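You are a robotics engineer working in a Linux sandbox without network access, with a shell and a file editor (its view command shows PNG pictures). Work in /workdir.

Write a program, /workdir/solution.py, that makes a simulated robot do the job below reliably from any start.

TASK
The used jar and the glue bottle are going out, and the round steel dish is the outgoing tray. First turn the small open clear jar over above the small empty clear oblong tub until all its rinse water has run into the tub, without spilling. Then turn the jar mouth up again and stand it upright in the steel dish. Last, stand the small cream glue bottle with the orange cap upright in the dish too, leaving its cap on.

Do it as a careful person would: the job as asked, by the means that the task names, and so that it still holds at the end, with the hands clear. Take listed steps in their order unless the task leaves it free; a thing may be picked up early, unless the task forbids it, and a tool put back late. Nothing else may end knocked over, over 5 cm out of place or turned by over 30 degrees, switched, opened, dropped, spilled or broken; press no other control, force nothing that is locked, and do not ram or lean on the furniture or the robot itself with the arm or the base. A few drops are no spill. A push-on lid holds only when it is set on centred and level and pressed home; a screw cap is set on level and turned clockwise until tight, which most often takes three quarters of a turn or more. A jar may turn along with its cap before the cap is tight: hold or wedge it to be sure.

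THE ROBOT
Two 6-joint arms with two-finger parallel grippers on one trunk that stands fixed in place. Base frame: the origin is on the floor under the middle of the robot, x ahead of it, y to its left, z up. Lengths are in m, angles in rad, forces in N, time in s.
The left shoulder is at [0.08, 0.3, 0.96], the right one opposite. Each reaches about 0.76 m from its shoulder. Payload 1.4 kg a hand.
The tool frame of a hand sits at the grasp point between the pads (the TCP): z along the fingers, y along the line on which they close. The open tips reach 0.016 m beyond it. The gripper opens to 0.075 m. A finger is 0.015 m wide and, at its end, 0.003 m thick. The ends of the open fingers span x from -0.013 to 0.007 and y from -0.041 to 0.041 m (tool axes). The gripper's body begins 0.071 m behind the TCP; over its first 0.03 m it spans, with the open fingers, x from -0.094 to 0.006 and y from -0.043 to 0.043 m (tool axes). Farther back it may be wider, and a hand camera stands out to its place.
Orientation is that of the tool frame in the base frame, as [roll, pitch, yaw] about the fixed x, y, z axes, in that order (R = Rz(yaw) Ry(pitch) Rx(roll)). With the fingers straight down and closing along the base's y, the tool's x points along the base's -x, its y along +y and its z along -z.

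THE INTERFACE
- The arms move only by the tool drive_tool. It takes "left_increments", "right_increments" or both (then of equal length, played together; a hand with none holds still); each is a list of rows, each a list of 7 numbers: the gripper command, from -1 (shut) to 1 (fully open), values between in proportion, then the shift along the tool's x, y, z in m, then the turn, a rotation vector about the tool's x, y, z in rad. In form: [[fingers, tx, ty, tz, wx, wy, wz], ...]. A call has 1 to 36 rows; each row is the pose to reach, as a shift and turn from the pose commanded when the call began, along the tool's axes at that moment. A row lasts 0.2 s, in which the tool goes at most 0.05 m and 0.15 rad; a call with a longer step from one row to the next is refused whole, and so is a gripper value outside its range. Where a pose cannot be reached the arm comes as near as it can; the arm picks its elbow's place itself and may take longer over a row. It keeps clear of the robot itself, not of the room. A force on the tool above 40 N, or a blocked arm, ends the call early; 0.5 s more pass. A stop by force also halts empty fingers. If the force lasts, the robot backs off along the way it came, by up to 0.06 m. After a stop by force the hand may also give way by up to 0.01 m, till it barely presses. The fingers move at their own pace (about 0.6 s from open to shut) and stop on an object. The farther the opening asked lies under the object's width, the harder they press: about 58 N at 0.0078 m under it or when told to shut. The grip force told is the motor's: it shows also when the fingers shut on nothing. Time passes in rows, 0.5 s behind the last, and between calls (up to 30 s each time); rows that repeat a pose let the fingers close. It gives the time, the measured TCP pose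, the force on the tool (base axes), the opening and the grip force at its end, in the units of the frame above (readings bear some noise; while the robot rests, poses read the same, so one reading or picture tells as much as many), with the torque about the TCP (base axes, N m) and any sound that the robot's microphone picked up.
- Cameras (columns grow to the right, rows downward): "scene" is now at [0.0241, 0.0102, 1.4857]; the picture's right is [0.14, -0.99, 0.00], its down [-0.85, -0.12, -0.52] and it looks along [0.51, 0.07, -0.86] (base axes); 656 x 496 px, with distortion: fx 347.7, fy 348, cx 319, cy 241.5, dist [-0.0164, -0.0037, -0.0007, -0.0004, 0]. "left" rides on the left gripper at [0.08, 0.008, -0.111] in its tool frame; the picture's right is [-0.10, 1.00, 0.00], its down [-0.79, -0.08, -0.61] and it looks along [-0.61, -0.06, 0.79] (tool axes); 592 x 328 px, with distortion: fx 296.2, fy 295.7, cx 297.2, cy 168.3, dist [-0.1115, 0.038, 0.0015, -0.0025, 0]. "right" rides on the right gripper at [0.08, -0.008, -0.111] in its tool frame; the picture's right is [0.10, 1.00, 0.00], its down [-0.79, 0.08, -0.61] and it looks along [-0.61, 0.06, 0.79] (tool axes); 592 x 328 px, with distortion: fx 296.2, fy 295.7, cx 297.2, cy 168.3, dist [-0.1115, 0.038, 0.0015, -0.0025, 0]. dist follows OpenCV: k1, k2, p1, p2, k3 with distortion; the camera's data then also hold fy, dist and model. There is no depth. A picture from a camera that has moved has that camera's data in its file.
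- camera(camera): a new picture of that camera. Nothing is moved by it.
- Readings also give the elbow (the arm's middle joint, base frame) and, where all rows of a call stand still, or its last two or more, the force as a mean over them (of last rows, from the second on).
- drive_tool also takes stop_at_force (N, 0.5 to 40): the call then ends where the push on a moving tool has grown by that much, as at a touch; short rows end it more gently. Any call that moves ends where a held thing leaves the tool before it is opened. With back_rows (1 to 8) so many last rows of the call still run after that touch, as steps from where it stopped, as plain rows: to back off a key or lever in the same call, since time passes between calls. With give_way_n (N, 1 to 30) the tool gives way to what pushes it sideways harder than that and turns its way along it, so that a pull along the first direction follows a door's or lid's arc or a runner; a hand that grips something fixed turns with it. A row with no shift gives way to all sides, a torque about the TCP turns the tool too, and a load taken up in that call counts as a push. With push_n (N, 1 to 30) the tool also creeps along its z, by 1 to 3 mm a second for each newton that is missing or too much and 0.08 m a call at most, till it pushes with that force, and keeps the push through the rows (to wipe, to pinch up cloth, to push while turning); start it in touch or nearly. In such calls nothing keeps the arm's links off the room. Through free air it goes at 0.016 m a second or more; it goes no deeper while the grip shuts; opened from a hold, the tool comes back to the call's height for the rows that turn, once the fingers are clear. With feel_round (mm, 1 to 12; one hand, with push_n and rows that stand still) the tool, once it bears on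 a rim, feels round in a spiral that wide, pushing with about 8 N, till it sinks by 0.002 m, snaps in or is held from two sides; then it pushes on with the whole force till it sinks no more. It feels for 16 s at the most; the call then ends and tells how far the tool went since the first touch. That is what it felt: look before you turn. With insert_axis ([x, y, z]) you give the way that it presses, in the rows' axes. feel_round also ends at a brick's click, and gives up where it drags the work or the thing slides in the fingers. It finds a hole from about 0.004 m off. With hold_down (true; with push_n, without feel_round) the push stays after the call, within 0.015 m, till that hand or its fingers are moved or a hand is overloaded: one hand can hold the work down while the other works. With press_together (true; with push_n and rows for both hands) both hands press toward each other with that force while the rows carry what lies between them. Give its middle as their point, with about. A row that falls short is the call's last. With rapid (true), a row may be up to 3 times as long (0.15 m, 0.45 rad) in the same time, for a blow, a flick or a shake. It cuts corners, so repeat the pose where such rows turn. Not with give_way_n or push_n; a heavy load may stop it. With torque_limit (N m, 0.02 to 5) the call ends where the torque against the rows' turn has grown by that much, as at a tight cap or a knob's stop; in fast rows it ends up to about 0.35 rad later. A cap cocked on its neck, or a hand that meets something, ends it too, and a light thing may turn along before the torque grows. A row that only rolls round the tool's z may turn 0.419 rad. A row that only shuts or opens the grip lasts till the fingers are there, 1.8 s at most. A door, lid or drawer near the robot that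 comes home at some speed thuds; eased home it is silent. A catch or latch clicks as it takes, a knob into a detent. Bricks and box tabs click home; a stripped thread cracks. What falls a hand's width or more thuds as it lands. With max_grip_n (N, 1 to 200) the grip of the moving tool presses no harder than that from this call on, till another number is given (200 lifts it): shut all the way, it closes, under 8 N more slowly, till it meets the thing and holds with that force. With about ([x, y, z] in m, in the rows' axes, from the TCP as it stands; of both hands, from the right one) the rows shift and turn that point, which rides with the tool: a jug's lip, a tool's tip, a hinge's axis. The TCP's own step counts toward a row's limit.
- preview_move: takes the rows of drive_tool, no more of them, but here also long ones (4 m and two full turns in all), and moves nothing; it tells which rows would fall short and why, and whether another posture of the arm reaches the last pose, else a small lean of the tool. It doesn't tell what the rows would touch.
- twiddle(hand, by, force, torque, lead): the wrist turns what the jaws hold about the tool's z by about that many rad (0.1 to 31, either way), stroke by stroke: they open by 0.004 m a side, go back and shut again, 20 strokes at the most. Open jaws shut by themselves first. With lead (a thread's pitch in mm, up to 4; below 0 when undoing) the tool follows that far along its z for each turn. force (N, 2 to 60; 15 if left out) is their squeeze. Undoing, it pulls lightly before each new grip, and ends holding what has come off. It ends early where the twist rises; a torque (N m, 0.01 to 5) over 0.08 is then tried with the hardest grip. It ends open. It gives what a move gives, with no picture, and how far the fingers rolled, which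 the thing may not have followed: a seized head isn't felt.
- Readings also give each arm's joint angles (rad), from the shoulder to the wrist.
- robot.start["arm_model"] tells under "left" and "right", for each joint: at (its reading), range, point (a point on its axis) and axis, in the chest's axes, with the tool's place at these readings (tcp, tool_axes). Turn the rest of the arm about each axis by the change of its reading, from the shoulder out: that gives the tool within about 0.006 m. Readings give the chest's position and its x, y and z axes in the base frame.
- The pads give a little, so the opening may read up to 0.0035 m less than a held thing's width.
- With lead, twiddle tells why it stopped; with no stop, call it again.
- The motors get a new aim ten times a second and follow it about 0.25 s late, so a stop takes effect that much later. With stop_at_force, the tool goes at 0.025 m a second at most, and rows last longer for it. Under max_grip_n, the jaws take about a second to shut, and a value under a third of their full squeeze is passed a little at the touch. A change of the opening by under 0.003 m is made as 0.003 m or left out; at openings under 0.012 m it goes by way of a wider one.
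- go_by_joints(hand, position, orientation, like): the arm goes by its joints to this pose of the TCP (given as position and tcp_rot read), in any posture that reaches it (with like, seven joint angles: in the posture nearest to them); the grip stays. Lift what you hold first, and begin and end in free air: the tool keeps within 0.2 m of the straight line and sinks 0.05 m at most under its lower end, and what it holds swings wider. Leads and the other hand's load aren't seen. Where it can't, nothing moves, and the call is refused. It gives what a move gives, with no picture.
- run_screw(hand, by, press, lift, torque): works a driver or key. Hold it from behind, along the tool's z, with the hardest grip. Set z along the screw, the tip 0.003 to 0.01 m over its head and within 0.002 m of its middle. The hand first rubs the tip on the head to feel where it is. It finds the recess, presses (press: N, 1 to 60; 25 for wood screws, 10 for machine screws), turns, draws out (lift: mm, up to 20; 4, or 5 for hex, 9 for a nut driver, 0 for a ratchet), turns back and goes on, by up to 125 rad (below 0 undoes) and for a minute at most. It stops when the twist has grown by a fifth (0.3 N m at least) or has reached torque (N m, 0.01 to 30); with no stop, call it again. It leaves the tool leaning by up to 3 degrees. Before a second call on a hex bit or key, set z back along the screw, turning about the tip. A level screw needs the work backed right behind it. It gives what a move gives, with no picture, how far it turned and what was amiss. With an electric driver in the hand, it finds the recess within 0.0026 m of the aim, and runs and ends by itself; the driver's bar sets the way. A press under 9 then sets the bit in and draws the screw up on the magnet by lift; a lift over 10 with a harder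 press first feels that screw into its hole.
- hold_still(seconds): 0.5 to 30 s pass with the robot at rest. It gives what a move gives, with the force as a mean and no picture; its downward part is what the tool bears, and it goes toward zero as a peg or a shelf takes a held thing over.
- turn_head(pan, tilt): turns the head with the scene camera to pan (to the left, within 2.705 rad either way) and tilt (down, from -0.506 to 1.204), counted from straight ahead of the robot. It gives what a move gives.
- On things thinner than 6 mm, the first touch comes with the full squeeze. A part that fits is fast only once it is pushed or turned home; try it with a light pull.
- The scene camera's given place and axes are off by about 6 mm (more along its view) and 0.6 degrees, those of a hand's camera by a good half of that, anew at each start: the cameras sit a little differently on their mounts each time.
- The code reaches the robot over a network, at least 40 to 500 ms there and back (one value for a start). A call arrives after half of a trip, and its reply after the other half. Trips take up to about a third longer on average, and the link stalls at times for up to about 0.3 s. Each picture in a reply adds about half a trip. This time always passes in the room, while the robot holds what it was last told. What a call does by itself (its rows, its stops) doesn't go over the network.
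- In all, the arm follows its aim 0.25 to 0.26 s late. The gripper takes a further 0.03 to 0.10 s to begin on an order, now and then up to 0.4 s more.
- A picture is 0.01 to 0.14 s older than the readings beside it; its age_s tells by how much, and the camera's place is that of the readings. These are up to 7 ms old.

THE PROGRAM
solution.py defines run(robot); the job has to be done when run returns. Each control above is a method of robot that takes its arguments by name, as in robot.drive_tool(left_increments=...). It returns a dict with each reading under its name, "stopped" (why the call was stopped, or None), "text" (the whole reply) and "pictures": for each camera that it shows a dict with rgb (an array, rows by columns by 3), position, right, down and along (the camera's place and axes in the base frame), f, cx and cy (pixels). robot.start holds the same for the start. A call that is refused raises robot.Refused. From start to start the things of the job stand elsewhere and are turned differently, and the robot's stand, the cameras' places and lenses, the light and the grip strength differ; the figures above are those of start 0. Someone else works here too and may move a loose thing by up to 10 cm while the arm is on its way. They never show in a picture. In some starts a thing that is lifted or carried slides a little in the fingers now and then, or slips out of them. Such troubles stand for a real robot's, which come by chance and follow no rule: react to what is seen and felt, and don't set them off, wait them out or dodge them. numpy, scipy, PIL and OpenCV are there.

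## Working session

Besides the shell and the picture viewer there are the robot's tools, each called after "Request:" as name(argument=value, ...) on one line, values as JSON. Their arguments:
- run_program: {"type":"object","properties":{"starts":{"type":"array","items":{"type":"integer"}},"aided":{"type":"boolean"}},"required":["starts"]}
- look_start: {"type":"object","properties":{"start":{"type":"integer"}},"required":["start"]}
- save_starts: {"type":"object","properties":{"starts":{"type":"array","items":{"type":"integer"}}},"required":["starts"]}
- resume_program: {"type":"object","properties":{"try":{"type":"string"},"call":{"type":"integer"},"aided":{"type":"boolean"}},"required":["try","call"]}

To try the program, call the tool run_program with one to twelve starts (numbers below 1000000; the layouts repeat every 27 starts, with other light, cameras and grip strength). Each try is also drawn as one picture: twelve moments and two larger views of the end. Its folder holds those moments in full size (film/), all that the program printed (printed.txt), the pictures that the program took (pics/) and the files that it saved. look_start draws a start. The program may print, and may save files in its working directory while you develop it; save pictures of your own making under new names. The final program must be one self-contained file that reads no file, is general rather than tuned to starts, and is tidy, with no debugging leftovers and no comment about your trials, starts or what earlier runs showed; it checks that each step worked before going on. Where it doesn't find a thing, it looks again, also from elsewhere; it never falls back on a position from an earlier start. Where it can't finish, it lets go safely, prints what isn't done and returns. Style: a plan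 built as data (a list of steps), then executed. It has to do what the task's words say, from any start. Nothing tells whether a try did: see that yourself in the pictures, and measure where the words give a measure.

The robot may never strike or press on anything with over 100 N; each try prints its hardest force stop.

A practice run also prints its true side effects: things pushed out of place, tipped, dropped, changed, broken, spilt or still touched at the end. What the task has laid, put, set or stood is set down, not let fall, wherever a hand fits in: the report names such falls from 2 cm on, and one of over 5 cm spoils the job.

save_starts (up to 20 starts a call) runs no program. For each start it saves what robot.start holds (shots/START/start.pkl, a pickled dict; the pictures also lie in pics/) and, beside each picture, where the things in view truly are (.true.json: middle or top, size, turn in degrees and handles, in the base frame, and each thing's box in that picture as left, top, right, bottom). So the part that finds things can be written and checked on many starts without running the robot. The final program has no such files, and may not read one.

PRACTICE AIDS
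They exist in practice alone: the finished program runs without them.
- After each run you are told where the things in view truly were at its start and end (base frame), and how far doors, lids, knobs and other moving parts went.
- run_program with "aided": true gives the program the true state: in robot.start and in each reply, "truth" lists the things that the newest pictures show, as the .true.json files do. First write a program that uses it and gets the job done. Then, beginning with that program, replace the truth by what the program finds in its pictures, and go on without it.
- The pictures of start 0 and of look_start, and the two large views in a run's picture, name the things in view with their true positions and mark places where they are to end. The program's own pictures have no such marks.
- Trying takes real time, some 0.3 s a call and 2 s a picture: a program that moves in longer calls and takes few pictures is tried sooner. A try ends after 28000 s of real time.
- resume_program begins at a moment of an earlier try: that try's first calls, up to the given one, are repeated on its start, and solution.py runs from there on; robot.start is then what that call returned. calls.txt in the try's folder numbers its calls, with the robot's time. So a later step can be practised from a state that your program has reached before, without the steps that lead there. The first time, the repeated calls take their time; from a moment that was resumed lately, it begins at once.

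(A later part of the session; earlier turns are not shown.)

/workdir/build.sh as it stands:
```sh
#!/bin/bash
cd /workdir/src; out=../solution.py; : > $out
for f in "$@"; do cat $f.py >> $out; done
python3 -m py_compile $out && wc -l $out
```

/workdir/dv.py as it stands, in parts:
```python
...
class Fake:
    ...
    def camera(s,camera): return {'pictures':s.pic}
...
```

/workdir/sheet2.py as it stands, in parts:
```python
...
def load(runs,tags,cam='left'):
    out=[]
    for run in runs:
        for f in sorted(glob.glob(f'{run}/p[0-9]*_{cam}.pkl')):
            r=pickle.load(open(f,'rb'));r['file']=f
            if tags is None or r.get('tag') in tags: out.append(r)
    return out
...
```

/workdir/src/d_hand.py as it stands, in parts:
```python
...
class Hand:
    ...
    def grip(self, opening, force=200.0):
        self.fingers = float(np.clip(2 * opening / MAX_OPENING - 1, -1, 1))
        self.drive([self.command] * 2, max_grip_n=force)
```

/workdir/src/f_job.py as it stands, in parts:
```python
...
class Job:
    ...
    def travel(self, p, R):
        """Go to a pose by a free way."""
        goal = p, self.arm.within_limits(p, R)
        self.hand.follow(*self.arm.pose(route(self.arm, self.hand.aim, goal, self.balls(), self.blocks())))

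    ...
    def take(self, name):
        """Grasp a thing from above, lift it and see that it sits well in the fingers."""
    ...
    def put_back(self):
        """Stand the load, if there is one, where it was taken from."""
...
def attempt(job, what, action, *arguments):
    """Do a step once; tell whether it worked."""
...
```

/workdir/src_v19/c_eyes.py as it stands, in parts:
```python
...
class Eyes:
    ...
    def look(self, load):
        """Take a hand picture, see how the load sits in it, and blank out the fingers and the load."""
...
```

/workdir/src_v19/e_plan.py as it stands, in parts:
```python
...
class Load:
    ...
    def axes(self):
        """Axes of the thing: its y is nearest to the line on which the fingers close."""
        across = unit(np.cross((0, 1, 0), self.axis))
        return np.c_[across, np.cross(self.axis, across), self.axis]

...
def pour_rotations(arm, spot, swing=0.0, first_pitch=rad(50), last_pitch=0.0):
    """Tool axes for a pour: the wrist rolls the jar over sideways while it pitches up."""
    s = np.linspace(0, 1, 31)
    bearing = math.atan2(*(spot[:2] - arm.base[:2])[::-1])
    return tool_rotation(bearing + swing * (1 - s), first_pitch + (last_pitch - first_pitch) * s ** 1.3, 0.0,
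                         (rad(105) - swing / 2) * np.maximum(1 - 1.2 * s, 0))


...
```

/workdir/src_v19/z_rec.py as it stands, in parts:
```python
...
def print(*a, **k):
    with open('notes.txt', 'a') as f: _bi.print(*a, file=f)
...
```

```bash
cd /workdir && cat > src/y_bench.py <<'E'

def _bench(job):
    global GRIP_FORCE
    def rel():
        rep = job.robot.camera(camera="left")
        t = [t for t in rep["truth"] if t["name"] == "silica gel jar"]
        return (np.array(t[0]["centre"]) - job.hand.p) @ job.hand.R @ job.load.axes() if t else np.full(3, np.nan)
    forces = itertools.cycle(_FORCES)
    for leg in range(_LEGS):
        F = next(forces)
        try:
            if not job.load:
                GRIP_FORCE = F
                job.take("jar")
                print('B take', F, _mm(rel()))
            else:
                job.hand.grip(0, F)
            a = rel(); t0 = job.robot.last['time']
            tub = job.places["tub"]
            job.travel(tub[:3] + 0.19 * UP, pour_rotations(job.arm, tub)[0])
            job.travel(*job.aside)
            b = rel()
            print('B leg', leg, 'F', F, job.robot.last['left_grasp_force'], 't', t0, 'slide', _mm(b - a), 'now', _mm(b), 'w', job.hand.width)
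            if b[2] < 0.002 or abs(b[0]) > 0.008:
                job.eyes.look(job.load); job.put_back()
        except Trouble as e:
            print('B trouble', leg, F, e)
            attempt(job, "recover", Job.recover)
            if "jar" not in job.places or _REC.seen["jar"][2] < 0.78: return
_FORCES, _LEGS = (12, 25, 200), 30
PLAN[1:] = [("bench", _bench)]
ATTEMPTS = 1
E
./build.sh a_head b_arm c_see c_shapes d_hand c_eyes e_plan f_job z_rec y_bench
```

```text
1450 ../solution.py
```

Request:
run_program(starts=[1012,1016], aided=true)

```text
start 1012: the program ran to its end; ended at 559 s after 341 calls; force stops 0; side effects: bead jar tipped; spilled 21 ml or g; bead jar was dropped, not set down; something was spilt; picture: runs/041_start1012/film.png
truly, at the start (base frame, m): silica gel jar middle [0.589, 0.139, 0.784], turned -13.0 degrees; dry box middle [0.667, -0.037, 0.77], turned 142.0 degrees; nut dish top [0.482, 0.001, 0.754], turned 180.0 degrees; small glue bottle middle [0.413, 0.165, 0.795], turned -131.0 degrees; glue bottle cap middle [0.413, 0.165, 0.842], turned -131.0 degrees; grey note card middle [0.483, -0.288, 0.842], its own corners [[0.418, -0.267, 0.745], [0.542, -0.257, 0.744], [0.547, -0.303, 0.939], [0.423, -0.313, 0.94]], 27% lying open; duct tape roll middle [0.5, -0.328, 0.824], turned 0.0 degrees; parts leaflet middle [0.543, -0.253, 0.849], its own corners [[0.411, -0.235, 0.744], [0.611, -0.343, 0.744], [0.614, -0.344, 0.954], [0.411, -0.225, 0.954]], 5% lying open; bubble mailer middle [0.543, -0.208, 0.894], its own corners [[0.444, -0.215, 0.744], [0.642, -0.215, 0.744], [0.642, -0.215, 1.044], [0.444, -0.215, 1.044]], 3% lying open; clear tool box middle [0.548, -0.282, 0.805], turned -90.0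 degrees; near blue lid flap middle [0.552, -0.413, 0.841], turned to 222.0 degrees (shut 0.0, open 222.0); rear blue lid flap middle [0.544, -0.175, 0.83], turned to 258.0 degrees (shut 0.0, open 258.0); white gauge strip middle [0.518, -0.447, 0.741], its own corners [[0.482, -0.475, 0.74], [0.563, -0.439, 0.74], [0.554, -0.419, 0.74], [0.473, -0.455, 0.74]], 100% lying open; steel parts dish middle [0.482, 0.001, 0.761], turned 180.0 degrees; nozzle pack middle [0.728, 0.128, 0.749], turned -8.0 degrees; big laptop escape key middle [0.604, -0.549, 0.76], slid to -0.0 (shut 0.0, open 0.002)
truly, at the end (base frame, m): silica gel jar middle [0.643, 0.07, 0.772], turned -119.0 degrees; dry box middle [0.667, -0.037, 0.77], turned 142.0 degrees; nut dish top [0.482, 0.001, 0.754], turned 180.0 degrees; small glue bottle middle [0.413, 0.165, 0.795], turned -131.0 degrees; glue bottle cap middle [0.413, 0.165, 0.842], turned -131.0 degrees; grey note card middle [0.483, -0.288, 0.842], its own corners [[0.418, -0.267, 0.745], [0.542, -0.257, 0.744], [0.547, -0.303, 0.939], [0.423, -0.313, 0.94]], 27% lying open; duct tape roll middle [0.5, -0.328, 0.824], turned 0.0 degrees; parts leaflet middle [0.543, -0.253, 0.849], its own corners [[0.411, -0.235, 0.744], [0.611, -0.343, 0.744], [0.614, -0.344, 0.954], [0.411, -0.225, 0.954]], 5% lying open; bubble mailer middle [0.543, -0.208, 0.894], its own corners [[0.444, -0.215, 0.744], [0.642, -0.215, 0.744], [0.642, -0.215, 1.044], [0.444, -0.215, 1.044]], 3% lying open; clear tool box middle [0.548, -0.282, 0.805], turned -90.0 degrees; near blue lid flap middle [0.552, -0.413, 0.841], turned to 222.0 degrees (shut 0.0, open 222.0); rear blue lid flap middle [0.544, -0.175, 0.83], turned to 258.0 degrees (shut 0.0, open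 258.0); white gauge strip middle [0.518, -0.447, 0.741], its own corners [[0.482, -0.475, 0.74], [0.563, -0.439, 0.74], [0.554, -0.419, 0.74], [0.473, -0.455, 0.74]], 100% lying open; steel parts dish middle [0.482, 0.001, 0.761], turned 180.0 degrees; big laptop escape key middle [0.604, -0.549, 0.76], slid to -0.0 (shut 0.0, open 0.002); big laptop s key middle [0.554, -0.6, 0.76], slid to -0.0 (shut 0.0, open 0.002)
truly, parts that move: near blue lid flap turns from 0 (shut) to 222 (open) degrees: 222 at the start, 222 to 222 on the way, 222 at the end; rear blue lid flap turns from 0 (shut) to 258 (open) degrees: 258 at the start, 258 to 258 on the way, 258 at the end; big laptop escape key slides from 0 (shut) to 2 (open) mm: -0 at the start, -0 to -0 on the way, -0 at the end; big laptop s key slides from 0 (shut) to 2 (open) mm: -0 at the start, -0 to -0 on the way, -0 at the end; small printer arm slides from 6 (shut) to -130 (open) mm: -0 at the start, -0 to -0 on the way, -0 at the end; small printer start button slides from 0 (shut) to 2 (open) mm: -0 at the start, -0 to -0 on the way, -0 at the end

start 1016: the program ran to its end; ended at 603 s after 356 calls; force stops 0; side effects: none; picture: runs/041_start1016/film.png
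truly, at the start (base frame, m): silica gel jar middle [0.578, 0.135, 0.784], turned -78.0 degrees; dry box middle [0.615, -0.046, 0.77], turned -11.0 degrees; nut dish top [0.391, -0.057, 0.754], turned -10.0 degrees; small glue bottle middle [0.36, 0.124, 0.795], turned -163.0 degrees; grey note card middle [0.433, -0.287, 0.841], its own corners [[0.368, -0.266, 0.746], [0.492, -0.255, 0.744], [0.498, -0.303, 0.938], [0.374, -0.313, 0.939]], 28% lying open; duct tape roll middle [0.45, -0.328, 0.824], turned 0.0 degrees; glue bottle cap middle [0.36, 0.124, 0.842], turned -163.0 degrees; parts leaflet middle [0.493, -0.253, 0.849], its own corners [[0.361, -0.235, 0.744], [0.561, -0.343, 0.744], [0.564, -0.344, 0.954], [0.361, -0.225, 0.954]], 5% lying open; bubble mailer middle [0.493, -0.208, 0.894], its own corners [[0.394, -0.215, 0.744], [0.592, -0.215, 0.744], [0.592, -0.215, 1.044], [0.394, -0.215, 1.044]], 3% lying open; clear tool box middle [0.498, -0.282, 0.805], turned -90.0 degrees; near blue lid flap middle [0.502, -0.413, 0.841], turned to 222.0 degrees (shut 0.0, open 222.0); rear blue lid flap middle [0.494, -0.175, 0.83], turned to 258.0 degrees (shut 0.0, open 258.0); white gauge strip middle [0.468, -0.447, 0.741], its own corners [[0.432, -0.475, 0.74], [0.513, -0.439, 0.74], [0.504, -0.419, 0.74], [0.423, -0.455, 0.74]], 100% lying open; steel parts dish middle [0.391, -0.057, 0.761], turned -10.0 degrees; nozzle pack middle [0.678, 0.128, 0.749], turned -8.0 degrees; big laptop escape key middle [0.554, -0.549, 0.76], slid to -0.0 (shut 0.0, open 0.002)
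truly, at the end (base frame, m): silica gel jar middle [0.572, 0.135, 0.784], turned -72.0 degrees; dry box middle [0.615, -0.046, 0.77], turned -11.0 degrees; nut dish top [0.391, -0.057, 0.754], turned -10.0 degrees; small glue bottle middle [0.36, 0.124, 0.795], turned -163.0 degrees; grey note card middle [0.433, -0.287, 0.841], its own corners [[0.368, -0.266, 0.746], [0.492, -0.255, 0.744], [0.498, -0.303, 0.938], [0.374, -0.313, 0.939]], 28% lying open; duct tape roll middle [0.45, -0.328, 0.824], turned 0.0 degrees; parts leaflet middle [0.493, -0.253, 0.849], its own corners [[0.361, -0.235, 0.744], [0.561, -0.343, 0.744], [0.564, -0.344, 0.954], [0.361, -0.225, 0.954]], 5% lying open; bubble mailer middle [0.493, -0.208, 0.894], its own corners [[0.394, -0.215, 0.744], [0.592, -0.215, 0.744], [0.592, -0.215, 1.044], [0.394, -0.215, 1.044]], 3% lying open; glue bottle cap middle [0.36, 0.124, 0.842], turned -163.0 degrees; clear tool box middle [0.498, -0.282, 0.805], turned -90.0 degrees; near blue lid flap middle [0.502, -0.413, 0.841], turned to 222.0 degrees (shut 0.0, open 222.0); rear blue lid flap middle [0.494, -0.175, 0.83], turned to 258.0 degrees (shut 0.0, open 258.0); white gauge strip middle [0.468, -0.447, 0.741], its own corners [[0.432, -0.475, 0.74], [0.513, -0.439, 0.74], [0.504, -0.419, 0.74], [0.423, -0.455, 0.74]], 100% lying open; steel parts dish middle [0.391, -0.057, 0.761], turned -10.0 degrees; big laptop escape key middle [0.554, -0.549, 0.76], slid to -0.0 (shut 0.0, open 0.002); big laptop s key middle [0.504, -0.6, 0.76], slid to -0.0 (shut 0.0, open 0.002)
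truly, parts that move: near blue lid flap turns from 0 (shut) to 222 (open) degrees: 222 at the start, 222 to 222 on the way, 222 at the end; rear blue lid flap turns from 0 (shut) to 258 (open) degrees: 258 at the start, 258 to 258 on the way, 258 at the end; big laptop escape key slides from 0 (shut) to 2 (open) mm: -0 at the start, -0 to -0 on the way, -0 at the end; small printer start button slides from 0 (shut) to 2 (open) mm: -0 at the start, -0 to -0 on the way, -0 at the end; big laptop s key slides from 0 (shut) to 2 (open) mm: -0 at the start, -0 to -0 on the way, -0 at the end
```

```bash
cd /workdir && for s in 1012 1016; do echo == $s; grep -E "^B|\*|Trouble" runs/041_start$s/notes.txt | cut -c1-110; done
```

```text
== 1012
   * stopped 21 stopped in row 11 (left hand): the held thing left the tool; the commanded pose is now the mea
B trouble 0 12 stopped in row 11 (left hand): the held thing left the tool; the commanded pose is now the meas
B take 25 [4 0 6]
B leg 1 F 25 24.2 t 77.1 slide [1 0 0] now [5 0 6] w 0.0615
B leg 2 F 200 47.6 t 86.6 slide [-1  0 -6] now [4 0 0] w 0.0612
   * stopped 92 stopped in row 9 (left hand): the held thing left the tool; the commanded pose is now the meas
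B trouble 3 12 stopped in row 9 (left hand): the held thing left the tool; the commanded pose is now the measu
B take 25 [3 0 8]
B leg 4 F 25 24.6 t 186.5 slide [1 1 0] now [4 2 8] w 0.0632
B leg 5 F 200 46.2 t 195.6 slide [ 1 -1 -1] now [4 0 8] w 0.0626
B leg 6 F 12 9.6 t 203.5 slide [ 1  1 -1] now [4 1 7] w 0.0626
B leg 7 F 25 24.2 t 211.6 slide [ 1 -1  0] now [5 1 7] w 0.0612
B leg 8 F 200 48.7 t 219.4 slide [ 0  0 -4] now [5 0 3] w 0.0609
B leg 9 F 12 12.0 t 227.9 slide [0 0 0] now [4 1 4] w 0.0615
B leg 10 F 25 24.6 t 235.7 slide [-1  0 -5] now [ 4  1 -1] w 0.0612
B take 200 [5 0 5]
B leg 11 F 200 50.2 t 290.2 slide [ 0  0 -7] now [ 5  0 -2] w 0.0619
B take 12 [4 0 8]
B leg 12 F 12 15.1 t 357.2 slide [0 1 0] now [4 1 8] w 0.0615
B leg 13 F 25 25.1 t 366.4 slide [  1   0 -12] now [ 4  1 -3] w 0.0612
B take 200 [7 0 9]
B leg 14 F 200 50.0 t 417.4 slide [-1  1  1] now [ 6  1 10] w 0.0609
B leg 15 F 12 12.4 t 426.8 slide [-1  1 -6] now [5 1 3] w 0.0615
B leg 16 F 25 24.2 t 434.9 slide [ 0  1 -8] now [ 5  1 -5] w 0.0612
B trouble 17 200 the jar slid in the fingers
   * stopped 335 stopped in row 11 (left hand): the held thing left the tool; the commanded pose is now the me
B trouble 18 12 stopped in row 11 (left hand): the held thing left the tool; the commanded pose is now the mea
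== 1016
B take 12 [1 4 7]
B leg 0 F 12 10.6 t 30.8 slide [ 2  1 -5] now [3 5 2] w 0.0614
B leg 1 F 25 25.9 t 40.9 slide [1 1 0] now [4 4 2] w 0.0614
B leg 2 F 200 52.4 t 49.2 slide [ 0  2 -1] now [3 6 0] w 0.061
B take 12 [ 1  4 10]
B leg 3 F 12 8.1 t 108.8 slide [-1  0 -3] now [0 4 7] w 0.0614
B leg 4 F 25 21.4 t 119.9 slide [ 0  0 -3] now [0 5 4] w 0.0614
B leg 5 F 200 52.8 t 128.2 slide [-2  0 -3] now [-2  4  0] w 0.061
B take 12 [3 3 7]
B leg 6 F 12 11.3 t 182.3 slide [0 1 0] now [4 4 7] w 0.0614
B leg 7 F 25 26.0 t 192.4 slide [0 0 0] now [4 3 8] w 0.0612
B leg 8 F 200 53.2 t 201.1 slide [ -1   0 -11] now [ 3  4 -3] w 0.061
B take 12 [1 3 8]
B leg 9 F 12 7.8 t 254.1 slide [0 1 1] now [1 4 9] w 0.0615
B leg 10 F 25 26.7 t 264.1 slide [-1 -1 -3] now [1 3 5] w 0.0614
B leg 11 F 200 52.7 t 273.1 slide [1 0 1] now [2 4 5] w 0.061
B leg 12 F 12 12.9 t 281.6 slide [-1  0 -1] now [0 4 4] w 0.0614
B leg 13 F 25 26.1 t 290.2 slide [-1 -1  1] now [1 4 4] w 0.0614
B leg 14 F 200 52.4 t 298.9 slide [-1 -1 -2] now [0 3 2] w 0.061
B take 12 [3 4 3]
B leg 15 F 12 11.0 t 355.5 slide [ 2  0 -3] now [4 3 0] w 0.0614
B take 25 [2 4 8]
B leg 16 F 25 23.2 t 410.0 slide [0 0 1] now [1 4 8] w 0.0614
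B leg 17 F 200 52.2 t 420.1 slide [ 0 -1  1] now [3 3 8] w 0.061
B leg 18 F 12 12.9 t 428.4 slide [-1  1  0] now [2 4 8] w 0.0614
B leg 19 F 25 25.7 t 436.6 slide [-1 -1  0] now [1 3 8] w 0.0614
B leg 20 F 200 52.1 t 445.3 slide [-1  1  0] now [2 4 8] w 0.061
B leg 21 F 12 13.3 t 454.1 slide [1 1 0] now [2 4 8] w 0.0614
B leg 22 F 25 26.2 t 462.7 slide [0 0 0] now [2 3 8] w 0.0614
B leg 23 F 200 52.6 t 471.2 slide [1 0 1] now [3 4 9] w 0.061
B leg 24 F 12 13.0 t 479.4 slide [ 0  1 -2] now [3 5 6] w 0.0614
B leg 25 F 25 26.6 t 487.8 slide [ 1 -1  0] now [3 3 8] w 0.0614
B leg 26 F 200 52.4 t 496.2 slide [ 0  0 -4] now [2 4 4] w 0.061
B leg 27 F 12 12.4 t 504.8 slide [0 1 0] now [2 3 3] w 0.0614
B leg 28 F 25 26.4 t 513.0 slide [ 0 -1 -6] now [ 2  3 -3] w 0.0614
B take 200 [2 4 7]
B leg 29 F 200 54.2 t 569.2 slide [1 1 0] now [3 4 7] w 0.061
   * moved jar [0.575 0.135 0.784] -> [0.572 0.135 0.784] tilt 0 call 355
```

```bash
cd /workdir && cat > mkprobe.py <<'E'
import pickle,numpy as np,sys
log,_=pickle.load(open('runs/039_start1012/log.pkl','rb'))
rows=[k['left_increments'] for n,name,k,r in log if n==26][0]
open('solution.py','w').write(f'''
import numpy as np
from scipy.spatial.transform import Rotation as Ro
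ROWS={np.round(rows,5).tolist()}
F,N={sys.argv[1]},{sys.argv[2]}
def run(robot):
    p0,R0=np.zeros(3),np.eye(3)
    for i in range(0,9,N):
        rows=[]
        for r in ROWS[i:i+N]:
            p,R=np.array(r[1:4]),Ro.from_rotvec(r[4:]).as_matrix()
            rows.append([-1,*(R0.T@(p-p0)).tolist(),*Ro.from_matrix(R0.T@R).as_rotvec().tolist()])
        p0,R0=p,R
        rep=robot.drive_tool(left_increments=rows,max_grip_n=F)
        c=robot.camera(camera="left")
        T=Ro.from_euler("xyz",rep["left_tcp_rot"]).as_matrix()
        print(i,rep["time"],rep["left_position"],rep["left_grip_width"],rep["left_grasp_force"],rep["stopped"],[(np.round((np.array(t["centre"])-rep["left_position"])@T*1000),t["tilt"],t["yaw"]) for t in c["truth"] if "jar" in t["name"]])
        if rep["stopped"]: break
''')
E
python3 mkprobe.py 200 1
```

```text
(no output)
```

Request:
resume_program(try="036_start1012", call=17, aided=true)

```text
start 1012: the program ran to its end; ended at 46 s after 18 calls; force stops 0; side effects: bead jar tipped; bead jar is still touched; picture: runs/042_start1012/film.png
truly, at the start (base frame, m): silica gel jar middle [0.589, 0.139, 0.784], turned -13.0 degrees; dry box middle [0.667, -0.037, 0.77], turned 142.0 degrees; nut dish top [0.482, 0.001, 0.754], turned 180.0 degrees; small glue bottle middle [0.413, 0.165, 0.795], turned -131.0 degrees; glue bottle cap middle [0.413, 0.165, 0.842], turned -131.0 degrees; grey note card middle [0.483, -0.288, 0.842], its own corners [[0.418, -0.267, 0.745], [0.542, -0.257, 0.744], [0.547, -0.303, 0.939], [0.423, -0.313, 0.94]], 27% lying open; duct tape roll middle [0.5, -0.328, 0.824], turned 0.0 degrees; parts leaflet middle [0.543, -0.253, 0.849], its own corners [[0.411, -0.235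, 0.744], [0.611, -0.343, 0.744], [0.614, -0.344, 0.954], [0.411, -0.225, 0.954]], 5% lying open; bubble mailer middle [0.543, -0.208, 0.894], its own corners [[0.444, -0.215, 0.744], [0.642, -0.215, 0.744], [0.642, -0.215, 1.044], [0.444, -0.215, 1.044]], 3% lying open; clear tool box middle [0.548, -0.282, 0.805], turned -90.0 degrees; near blue lid flap middle [0.552, -0.413, 0.841], turned to 222.0 degrees (shut 0.0, open 222.0); rear blue lid flap middle [0.544, -0.175, 0.83], turned to 258.0 degrees (shut 0.0, open 258.0); white gauge strip middle [0.518, -0.447, 0.741], its own corners [[0.482, -0.475, 0.74], [0.563, -0.439, 0.74], [0.554, -0.419, 0.74], [0.473, -0.455, 0.74]], 100% lying open; steel parts dish middle [0.482, 0.001, 0.761], turned 180.0 degrees; nozzle pack middle [0.728, 0.128, 0.749], turned -8.0 degrees; big laptop escape key middle [0.604, -0.549, 0.76], slid to -0.0 (shut 0.0, open 0.002)
truly, at the end (base frame, m): silica gel jar middle [0.634, 0.004, 0.894], turned -28.0 degrees; dry box middle [0.667, -0.037, 0.77], turned 142.0 degrees; nut dish top [0.482, 0.001, 0.754], turned 180.0 degrees; small glue bottle middle [0.413, 0.165, 0.795], turned -131.0 degrees; grey note card middle [0.483, -0.288, 0.842], its own corners [[0.418, -0.267, 0.745], [0.542, -0.257, 0.744], [0.547, -0.303, 0.939], [0.423, -0.313, 0.94]], 27% lying open; duct tape roll middle [0.5, -0.328, 0.824], turned 0.0 degrees; rear blue lid flap middle [0.544, -0.175, 0.83], turned to 258.0 degrees (shut 0.0, open 258.0); steel parts dish middle [0.482, 0.001, 0.761], turned 180.0 degrees; bubble mailer middle [0.543, -0.208, 0.894], its own corners [[0.444, -0.215, 0.744], [0.642, -0.215, 0.744], [0.642, -0.215, 1.044], [0.444, -0.215, 1.044]], 3% lying open;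 nozzle pack middle [0.728, 0.128, 0.749], turned -8.0 degrees; parts leaflet middle [0.543, -0.253, 0.849], its own corners [[0.411, -0.235, 0.744], [0.611, -0.343, 0.744], [0.614, -0.344, 0.954], [0.411, -0.225, 0.954]], 5% lying open; small printer start button middle [0.856, -0.005, 0.799], slid to -0.0 (shut 0.0, open 0.002); clear tool box middle [0.548, -0.282, 0.805], turned -90.0 degrees; near blue lid flap middle [0.552, -0.413, 0.841], turned to 222.0 degrees (shut 0.0, open 222.0); glue bottle cap middle [0.413, 0.165, 0.842], turned -131.0 degrees; wooden spreader middle [0.796, 0.165, 0.741], turned -86.0 degrees
truly, parts that move: near blue lid flap turns from 0 (shut) to 222 (open) degrees: 222 at the start, 222 to 222 on the way, 222 at the end; rear blue lid flap turns from 0 (shut) to 258 (open) degrees: 258 at the start, 258 to 258 on the way, 258 at the end; big laptop escape key slides from 0 (shut) to 2 (open) mm: -0 at the start, -0 to -0 on the way, -0 at the end; small printer start button slides from 0 (shut) to 2 (open) mm: -0 at the start, -0 to -0 on the way, -0 at the end
0 31.3 [0.5863, 0.1295, 0.8828] 0.0626 49.6 None [(array([ -4.,  -3., -10.]), 2, -13.0)]
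1 33.2 [0.5926, 0.1115, 0.8837] 0.0626 50.0 None [(array([-4., -3., -9.]), 6, -16.0)]
2 34.8 [0.5974, 0.0955, 0.8841] 0.0643 0.4 None [(array([-13.,  -1.,  11.]), 13, -14.0)]
3 36.5 [0.6033, 0.0792, 0.8853] 0.0622 50.0 None [(array([-13.,  -1.,  12.]), 17, -16.0)]
4 38.1 [0.6101, 0.0622, 0.8888] 0.0622 49.9 None [(array([-14.,   0.,  13.]), 22, -19.0)]
5 39.8 [0.617, 0.0432, 0.8935] 0.0622 49.8 None [(array([-14.,   1.,  14.]), 26, -21.0)]
6 41.4 [0.621, 0.0239, 0.8984] 0.0622 50.1 None [(array([-14.,   3.,  14.]), 31, -24.0)]
7 43.0 [0.6252, 0.003, 0.9051] 0.0622 50.3 None [(array([-14.,   4.,  14.]), 36, -27.0)]
8 44.8 [0.625, -0.0056, 0.9093] 0.0622 49.5 None [(array([-14.,   3.,  14.]), 39, -28.0)]
```

```bash
cd /workdir && cat build.sh && ./build.sh a_head b_arm c_see c_shapes d_hand c_eyes e_plan f_job && cmp solution.py final_v20.py && wc -l src/*.py && cat src/a_head.py src/d_hand.py
```

```text
#!/bin/bash
cd /workdir/src; out=../solution.py; : > $out
for f in "$@"; do cat $f.py >> $out; done
python3 -m py_compile $out && wc -l $out
1316 ../solution.py
   73 src/a_head.py
  183 src/b_arm.py
  160 src/c_eyes.py
  212 src/c_see.py
  176 src/c_see_old.py
   62 src/c_shapes.py
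   22 src/c_stub.py
   87 src/d_hand.py
  187 src/e_plan.py
  151 src/f_aid.py
  352 src/f_job.py
    8 src/x_carry.py
   32 src/y_bench.py
   20 src/y_exp.py
    7 src/y_fail.py
   29 src/y_mov.py
  102 src/z_rec.py
 1863 total
"""Empty the rinse jar into the tub, then stand the jar and the glue bottle in the steel dish.

The left arm does the work. The head camera finds the things on the table, the hand camera
measures them again from close by before every grasp, pour and set-down, and each move is
checked against a model of the arm and of what stands on the table.
"""
import copy
import itertools
import math
from dataclasses import dataclass, replace

import cv2
import numpy as np
from scipy.optimize import least_squares
from scipy.spatial.transform import Rotation

rad = math.radians
UP = np.array([0.0, 0.0, 1.0])

# Sizes of the things, in m.
TABLE_Z = 0.74
JAR_RADIUS, JAR_HEIGHT, NECK_RADIUS = 0.032, 0.088, 0.0235
RING_RADIUS, RING_HEIGHT = 0.027, 0.070          # the white collar under the jar's neck
BOTTLE_RADIUS, BOTTLE_HEIGHT, CAP_RADIUS = 0.017, 0.113, 0.015
DISH_RADIUS, DISH_HEIGHT, DISH_FLOOR_RADIUS, DISH_FLOOR_Z = 0.074, 0.042, 0.062, 0.754
TUB_HALF, TUB_CORNER, TUB_HEIGHT = (0.081, 0.045), 0.018, 0.061
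MAX_OPENING = 0.075


class Trouble(Exception):
    """A step did not work."""


def unit(v):
    return v / np.linalg.norm(v, axis=-1, keepdims=True)


def heading(angle):
    """Level unit vector(s) with this azimuth."""
    return np.stack([np.cos(angle), np.sin(angle), np.zeros_like(angle, float)], -1)


def turn(axis, angle):
    """Rotation matrix (or a stack of them) about base axis 0, 1 or 2."""
    angle = np.asarray(angle, float)
    i, j = (axis + 1) % 3, (axis + 2) % 3
    R = np.zeros(angle.shape + (3, 3))
    R[..., axis, axis] = 1
    R[..., i, i] = R[..., j, j] = np.cos(angle)
    R[..., j, i], R[..., i, j] = np.sin(angle), -np.sin(angle)
    return R


def rotvec(R):
    return Rotation.from_matrix(R).as_rotvec()


def uprighting(axis):
    """The smallest rotation that stands this axis upright."""
    return Rotation.align_vectors([UP], [axis])[0].as_matrix()


def lattice(spread, step):
    """All rows within +- spread, no more than step apart."""
    ticks = [np.linspace(-s, s, 1 + 2 * math.ceil(s / (d + 1e-9))) for s, d in zip(spread, step)]
    return np.stack(np.meshgrid(*ticks), -1).reshape(-1, len(ticks))


def tool_rotation(azimuth, pitch, yaw=0.0, roll=0.0):
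    """Tool axes from a level hand, camera below: pitched down, swung right, then rolled."""
    return turn(2, azimuth) @ turn(1, pitch) @ turn(2, -yaw) @ turn(0, -roll) @ turn(1, math.pi / 2)


# ---------------------------------------------------------------------------- moving the hand

class Hand:
    """Drives the left hand. Its reading and its last command are kept as the robot has them;
    p, R and aim tell them as true poses in the base frame."""

    def __init__(self, robot):
        self.robot, self.arm, self.fingers = robot, Arm(robot.start), 1.0
        self.read(robot.start)
        self.command = self.reading

    def read(self, reply):
        axes = Rotation.from_euler("xyz", reply["left_tcp_rot"]).as_matrix()
        self.reading = np.array(reply["left_position"]), axes
        self.width = reply["left_grip_width"]

    @property
    def p(self):
        return self.arm.true_pose(*self.reading)[0]

    @property
    def R(self):
        return self.arm.true_pose(*self.reading)[1]

    @property
    def aim(self):
        return self.arm.true_pose(*self.command)

    def lag(self):
        """How far the commanded point lies from the measured one."""
        return self.aim[0] - self.p

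    def balls(self, load):
        return np.vstack([hand_balls(self.width)] + ([load.balls()] if load else []))

    def drive(self, commands, **options):
        """One row for each command."""
        for first in range(0, len(commands), 36):
            batch, (p0, R0) = commands[first:first + 36], self.command
            rows = [[self.fingers, *(R0.T @ (p - p0)).tolist(), *rotvec(R0.T @ R).tolist()] for p, R in batch]
            reply = self.robot.drive_tool(left_increments=rows, **options)
            self.read(reply)
            if reply["stopped"] or "out of reach" in reply["text"]:
                self.command = self.reading
                raise Trouble(reply["stopped"] or "the arm fell short")
            self.command = batch[-1]

    def follow(self, positions, rotations, speed=0.15, spin=0.6, dwell=0):
        """Go through closely spaced poses, easing in and out; speed in m/s, spin in rad/s."""
        rotations = np.array([self.aim[1], *map(self.arm.within_limits, positions, rotations)])
        positions = np.vstack([self.aim[0], positions])
        shifts, turns = np.diff(positions, axis=0), rotvec(np.swapaxes(rotations[:-1], 1, 2) @ rotations[1:])
        seconds = np.maximum(np.linalg.norm(shifts, axis=1) / speed, np.linalg.norm(turns, axis=1) / spin)
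        clock = np.r_[0, np.cumsum(seconds + 1e-6)]
        count = math.ceil(clock[-1] / 0.2) + 2
        ramp = np.minimum(np.minimum(np.arange(1, count + 1), np.arange(count, 0, -1)), 2.0)
        commands = []
        for at in np.interp(np.cumsum(ramp) / ramp.sum() * clock[-1], clock, np.arange(len(clock))):
            k = min(int(at), len(shifts) - 1)
            p = positions[k] + (at - k) * shifts[k]
            R = rotations[k] @ Rotation.from_rotvec((at - k) * turns[k]).as_matrix()
            commands.append(self.arm.pose(self.arm.posture_as_read(p, R)))
        self.drive(commands + commands[-1:] * dwell)
        if np.linalg.norm(self.lag()) > 0.05 or np.linalg.norm(rotvec(self.aim[1].T @ self.R)) > rad(8):
            raise Trouble("something holds the arm back")

    def shift(self, by, speed=0.06):
        """Move the commanded point in a straight line. The arm's lag rides along, so the tool moves by as much."""
        p, R = self.aim
        self.follow(np.linspace(p, p + by, 9)[1:], [R] * 8, speed)

    def reach(self, p, R, speed=0.06):
        """Bring the measured pose to p and R, making up for the soft joints.
        Where the tool comes to rest on something, it eases off and gives up."""
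        for _ in range(4):
            self.follow([p + self.lag()], [R @ self.R.T @ self.aim[1]], speed, 0.3)
            if self.lag()[2] < -0.011:
                self.shift(-self.lag()[2] * UP)
                return
            if (np.abs(p - self.p) < (0.002, 0.002, 0.004)).all():
                return

    def grip(self, opening, force=200.0):
        self.fingers = float(np.clip(2 * opening / MAX_OPENING - 1, -1, 1))
        self.drive([self.command] * 2, max_grip_n=force)
```

```bash
cd /workdir && cat src/f_job.py
```

```text
# ---------------------------------------------------------------------------- the job

HEAD_ANGLES = [(0.2, 1.0), (0.35, 0.9), (0.05, 1.1), (0.2, 1.0)]    # pan and tilt
LOOKOUTS = [(-0.03, -0.07, 0.21), (-0.04, -0.21, 0.21)]     # for the hand, from the table's corner
ON_FLOOR = np.array([0, 0, DISH_FLOOR_Z - TABLE_Z, 0])      # the seat in the middle of the dish
CLEAR_Z = TABLE_Z + 0.13    # above all the things of the job
GRIP_FORCE = 45.0


class Job:
    """The steps of the plan. Each can be begun again after trouble."""

    def __init__(self, robot):
        self.robot, self.hand = robot, Hand(robot)
        self.arm, self.eyes = self.hand.arm, Eyes(robot, self.hand)
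        self.home = self.aside = (self.hand.p + 0.08 * UP, self.hand.R)    # aside: out of the head's view
        self.places = Places()
        self.seats = {}     # of the things that stand in the dish, the place counted from the dish's
        self.load = None
        self.emptied = False

    # -------- moving

    def balls(self):
        return self.hand.balls(self.load)

    def blocks(self):
        return obstacles(self.places, without=[self.load.name] if self.load else [])

    def travel(self, p, R):
        """Go to a pose by a free way."""
        goal = p, self.arm.within_limits(p, R)
        self.hand.follow(*self.arm.pose(route(self.arm, self.hand.aim, goal, self.balls(), self.blocks())))

    def rise(self):
        """Lift the hand and its load above everything that stands on the table."""
        balls = self.balls()
        lowest = (self.hand.p[2] + balls[:, :3] @ self.hand.R[2] - balls[:, 3]).min()
        if lowest < CLEAR_Z:
            self.hand.shift(UP * (CLEAR_Z - lowest), 0.08)

    # -------- looking

    def loose(self):
        """The things that should stand on the table."""
        return [name for name in FROM_AFAR if name not in self.seats and not (self.load and self.load.name == name)]

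    def survey(self, view=None):
        """Bring the places up to date from a view, by default a new one of the head."""
        self.eyes.survey(view or self.eyes.from_head(self.load), self.places, self.loose())
        if "dish" in self.places:
            self.places.update({name: self.places["dish"] + seat for name, seat in self.seats.items()})

    def find(self, *names):
        """Make sure that the places of these things are known: look with the head at several angles,
        with the arm out of the way, and then with the hand camera, in the dish and over the table."""
        def missing():
            return [name for name in ("table", *names) if name not in self.places]

        for pan, tilt in HEAD_ANGLES:
            if missing():
                self.robot.turn_head(pan=pan, tilt=tilt)
                self.survey()
            if missing() and "table" in self.places:
                self.travel(*self.aside)
        for name in missing():
            if name in KINDS and "dish" in self.places and not self.load:
                for seat in self.seen_in_dish({name: ON_FLOOR}, 0.045).values():
                    self.places[name] = self.places["dish"] + seat
        for lookout in LOOKOUTS:
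            if missing() and "table" in self.places:
                self.travel(self.places["table"][:3] + lookout, self.home[1])
                self.eyes.look(self.load)
                self.survey(self.eyes.from_hand(self.hand.p, self.hand.R))
        if missing():
            raise Trouble(f"the {missing()[0]} is not to be seen")

    def sightings(self, name, p, R):
        """Go to one point after another near p from which the hand camera sees a thing well, and measure it."""
        points = vantages(self.arm, p, R, self.balls(), self.blocks())
        for _ in range(3):
            if not len(points):
                return
            share = self.eyes.share_seen(name, self.places[name], points, R)
            point = points[np.argmax(share - 3 * np.linalg.norm(points - p, axis=1))]
            points = points[np.linalg.norm(points - point, axis=1) > 0.04]
            self.travel(point, R)
            self.watch()
            self.eyes.look(self.load)
            seen = self.eyes.calibrate(name, self.places)
            if seen is not None:
                yield seen

    def sight(self, name, p, R):
        """The place of a thing as the hand camera first measures it from near p."""
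        seen = next(self.sightings(name, p, R), None)
        if seen is None:
            self.places.lose(name)
        return seen

    def seen_in_dish(self, seats, reach):
        """The measured seats of those things that stand upright within reach of the given ones."""
        found = {}
        for dish in self.sightings("dish", self.places["dish"][:3] + 0.17 * UP, self.hand.aim[1]):
            for name in seats.keys() - found.keys():
                seen = self.eyes.measure(name, dish + seats[name], reach)
                if seen is not None:
                    found[name] = ON_FLOOR + (seen - dish) * (1, 1, 0, 0)
            if len(found) == len(seats):
                break
        return found

    def watch(self):
        """See with the head that nothing has been moved since it last looked."""
        now = dict(self.places)
        self.eyes.survey(self.eyes.from_head(self.load), now, self.loose())
        for name in now.keys() & self.places.keys():
            if np.linalg.norm((now[name] - self.places[name])[:2]) > 0.015:
                raise Trouble(f"the {name} has been moved")

    def check(self, name, seen):
        """Measure a thing again from where the hand now is, unless it is out of sight."""
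        self.eyes.look(self.load)
        if self.eyes.share_seen(name, seen, [self.hand.p], self.hand.R)[0] < 0.3:
            return seen
        seen = self.eyes.measure(name, np.where((0, 0, 1, 0), self.places[name], seen))    # its height is known
        if seen is None:
            self.places.lose(name)
        return seen

    def come_down(self, name, seen, goal, heights, way=UP):
        """Lower the hand by stations, which lie along a way, toward the pose that goal gives
        for a thing's measured place."""
        for height in heights:
            for _ in range(3):
                p, R = goal(seen)
                self.hand.reach(p + height * way, R)
                seen = self.check(name, seen)
                miss = goal(seen)[0] + height * way - self.hand.p
                error = max(np.linalg.norm(miss[:2]) / (0.003 + 0.04 * height),
                            abs(miss[2]) / (0.007 + 0.12 * height))
                if error < 1:
                    break
            if error > 2:
                raise Trouble(f"the hand does not settle over the {name}")
        return seen

    # -------- handling

    def grasp_axes(self, name):
        """The tool axes for a grasp; for the bottle, with a pitch that suits the dish as well."""
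        kind, blocks = KINDS[name], obstacles(self.places, without=[name])
        options = []
        for pitch in kind.pitches:
            merit, R = best_stance(self.arm, self.places[name][:3] + UP * kind.grip_height, pitch, MAX_OPENING, blocks)
            if self.seats:
                spot = bottle_spot(self.places)
                merit = min(merit, dish_stance(self.arm, self.places, name, spot, pitch, kind.grip_height)[0])
            options.append((merit - view_cost(pitch), R))
        merit, R = max(options, key=lambda option: option[0])
        if merit < -0.004:
            raise Trouble(f"there is no room to grasp the {name}")
        return R

    def holds(self, name):
        return abs(self.hand.width - 2 * KINDS[name].radius) < 0.005

    def check_grip(self):
        """Put the load back, to be taken anew, if it has slid far in the fingers."""
        name = self.load.name
        if not self.holds(name) or self.load.grip_height() > KINDS[name].grip_height + 0.016:
            self.put_back()
            raise Trouble(f"the {name} slid in the fingers")

    def take(self, name):
        """Grasp a thing from above, lift it and see that it sits well in the fingers."""
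        if self.load:
            return
        self.find(name, "dish")
        kind = KINDS[name]
        R = self.grasp_axes(name)
        grip = UP * kind.grip_height + 0.003 * unit(R[:, 0] * (1, 1, 0))    # the pads lie behind the tool point
        self.hand.grip(MAX_OPENING)
        seen = self.sight(name, self.places[name][:3] + grip + 0.10 * UP, R)
        seen = self.come_down(name, seen, lambda place: (place[:3] + grip, R), (0.10, 0.045, 0))
        foot, axis = (np.array([seen[:3] - self.hand.p, UP]) @ self.hand.R) * (1, 0, 1)
        self.hand.grip(0, GRIP_FORCE)
        if not self.holds(name):
            self.hand.grip(MAX_OPENING)
            raise Trouble(f"the fingers missed the {name}")
        self.load = Load(name, foot, unit(axis), (seen[:3], self.hand.R), name == "jar" and not self.emptied)
        self.rise()
        self.aside = self.hand.aim
        self.eyes.look(self.load)
        self.check_grip()

    def pour(self):
        """Turn the jar over slowly above the tub, let it drain, turn it back and see that it is empty."""
        self.take("jar")
        self.find("tub")
        tub = self.places["tub"]
        seen = self.sight("tub", tub[:3] + 0.17 * UP, pour_rotations(self.arm, tub)[0])
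        for _ in range(3):
            foot, tub = self.load.foot, (seen + self.places["tub"]) / 2
            points, rotations = pour_path(self.arm, tub, self.load, self.balls(), self.blocks())
            self.travel(points[0], rotations[0])
            self.watch()
            seen = self.check("tub", seen)
            if np.linalg.norm(self.load.foot - foot) < 0.005 and np.linalg.norm((seen - tub)[:2]) < 0.012:
                break
        else:
            raise Trouble("the jar does not come to lie over the tub")
        self.check_grip()
        try:
            self.hand.follow(points, rotations, spin=0.11, dwell=15)
            tilt = math.acos((self.hand.R @ self.load.axis)[2])
        finally:    # however far it got, the jar is turned back over the tub
            last = (rotations * self.hand.aim[1]).sum((1, 2)).argmax()
            self.hand.follow(points[last::-1], rotations[last::-1])
        self.travel(*self.aside)
        self.eyes.look(self.load)
        if tilt < FULL_TILTS[-1] - rad(5) or self.load.wet:
            raise Trouble("there is still water in the jar")
        self.emptied, self.eyes.shapes["jar"] = True, EMPTY_JAR

    def set_down(self, z):
        """Lower the load in small steps till it bears, which should be with the tool at height z; let go."""
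        free = min(self.hand.lag()[2], -0.002)
        for _ in range(16):
            before = self.hand.p[2]
            self.hand.shift(-0.0035 * UP, 0.03)
            pressed = free - self.hand.lag()[2]
            if before - self.hand.p[2] < 0.0012 and pressed > (0.003 if self.hand.p[2] < z + 0.007 else 0.008):
                break
        if abs(self.hand.p[2] - z) > 0.02:
            raise Trouble(f"the {self.load.name} does not come to stand")
        self.hand.shift(max(pressed, 0.003) * UP, 0.03)
        self.hand.grip(KINDS[self.load.name].release)
        self.load, self.aside = None, self.home
        self.hand.shift(0.11 * UP, 0.08)

    def put_back(self):
        """Stand the load, if there is one, where it was taken from."""
        if not self.load:
            return
        foot, R = self.load.origin
        R = uprighting(R @ self.load.axis) @ R
        p = foot - R @ self.load.foot
        self.travel(p + 0.07 * UP, R)
        for height in (0.05, 0.015):
            self.hand.reach(p + height * UP, R)
        self.set_down(p[2])

    def stand(self, name):
        """Set a thing down upright at its seat in the dish and see that it stands."""
        if name not in self.seats:
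            self.take(name)
            self.find("dish")
            load, places = self.load, self.places
            grip_height, way = load.grip_height(), UP
            if name == "jar":
                seat = KINDS[name].off_centre * jar_side(self.arm, places, load.pitch(), grip_height)
            else:
                seat = bottle_spot(places) - places["dish"][:2]
                way = np.r_[0.12 * unit(seat), 1]   # slants in from the side away from the jar
            stance = dish_stance(self.arm, places, name, places["dish"][:2] + seat, load.pitch(), grip_height)[1]
            if stance is None:
                raise Trouble("the dish is out of reach")
            seat = ON_FLOOR + np.r_[seat, 0, 0]

            def goal(dish):
                return (dish + seat)[:3] - self.hand.R @ load.foot, uprighting(stance @ load.axis) @ stance

            R = goal(places["dish"])[1]
            seen = self.sight("dish", (places["dish"] + seat)[:3] - R @ load.foot + 0.10 * UP, R)
            seen = self.come_down("dish", seen, goal, (0.10, 0.05, 0.015), way)
            self.set_down(goal(seen)[0][2])
            self.seats[name] = seat
            self.places[name] = self.places["dish"] + seat
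        self.confirm()

    def confirm(self):
        """See that what has been set down stands upright in the dish, and note where."""
        self.find("dish")
        found = self.seen_in_dish(self.seats, 0.015)
        for name in self.seats:
            if name not in found:
                raise Trouble(f"the {name} is not seen to stand in the dish")
            self.seats[name], self.places[name] = found[name], self.places["dish"] + found[name]

    def withdraw(self):
        self.travel(*self.home)

    # -------- after trouble

    def recover(self):
        """Open fingers that have lost their load, get out of the way and look at the table again."""
        self.hand.read(self.robot.hold_still(seconds=0.5))
        if self.load and self.hand.width < KINDS[self.load.name].radius:
            self.load, self.aside = None, self.home
            self.hand.grip(MAX_OPENING)
        self.rise()
        self.travel(*self.aside)
        self.survey()


# ---------------------------------------------------------------------------- the plan

PLAN = [
    ("find the things", Job.find, "jar", "tub", "dish", "bottle"),
    ("take the jar", Job.take, "jar"),
    ("empty the jar into the tub", Job.pour),
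    ("stand the jar in the dish", Job.stand, "jar"),
    ("take the glue bottle", Job.take, "bottle"),
    ("stand the glue bottle in the dish", Job.stand, "bottle"),
]
FINISH = [      # done however far the plan got
    ("set down what is still held", Job.put_back),
    ("draw the hand back", Job.withdraw),
]
ATTEMPTS = 6


def attempt(job, what, action, *arguments):
    """Do a step once; tell whether it worked."""
    try:
        action(job, *arguments)
    except (Trouble, job.robot.Refused) as trouble:
        print(f"Trouble while trying to {what}: {trouble}")
        return False
    return True


def execute(job, steps):
    """Do the steps in order, each till it has worked; give those that are left undone."""
    for index, step in enumerate(steps):
        for _ in range(ATTEMPTS):
            if attempt(job, *step):
                break
            attempt(job, "recover", Job.recover)
        else:
            return steps[index:]
    return []


def run(robot):
    job = Job(robot)
    undone = execute(job, PLAN) + execute(job, FINISH)
    if undone:
        print("Not done:", "; ".join(step[0] for step in undone))
    else:
        print("Done: the jar is emptied and stands in the dish with the glue bottle.")
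```

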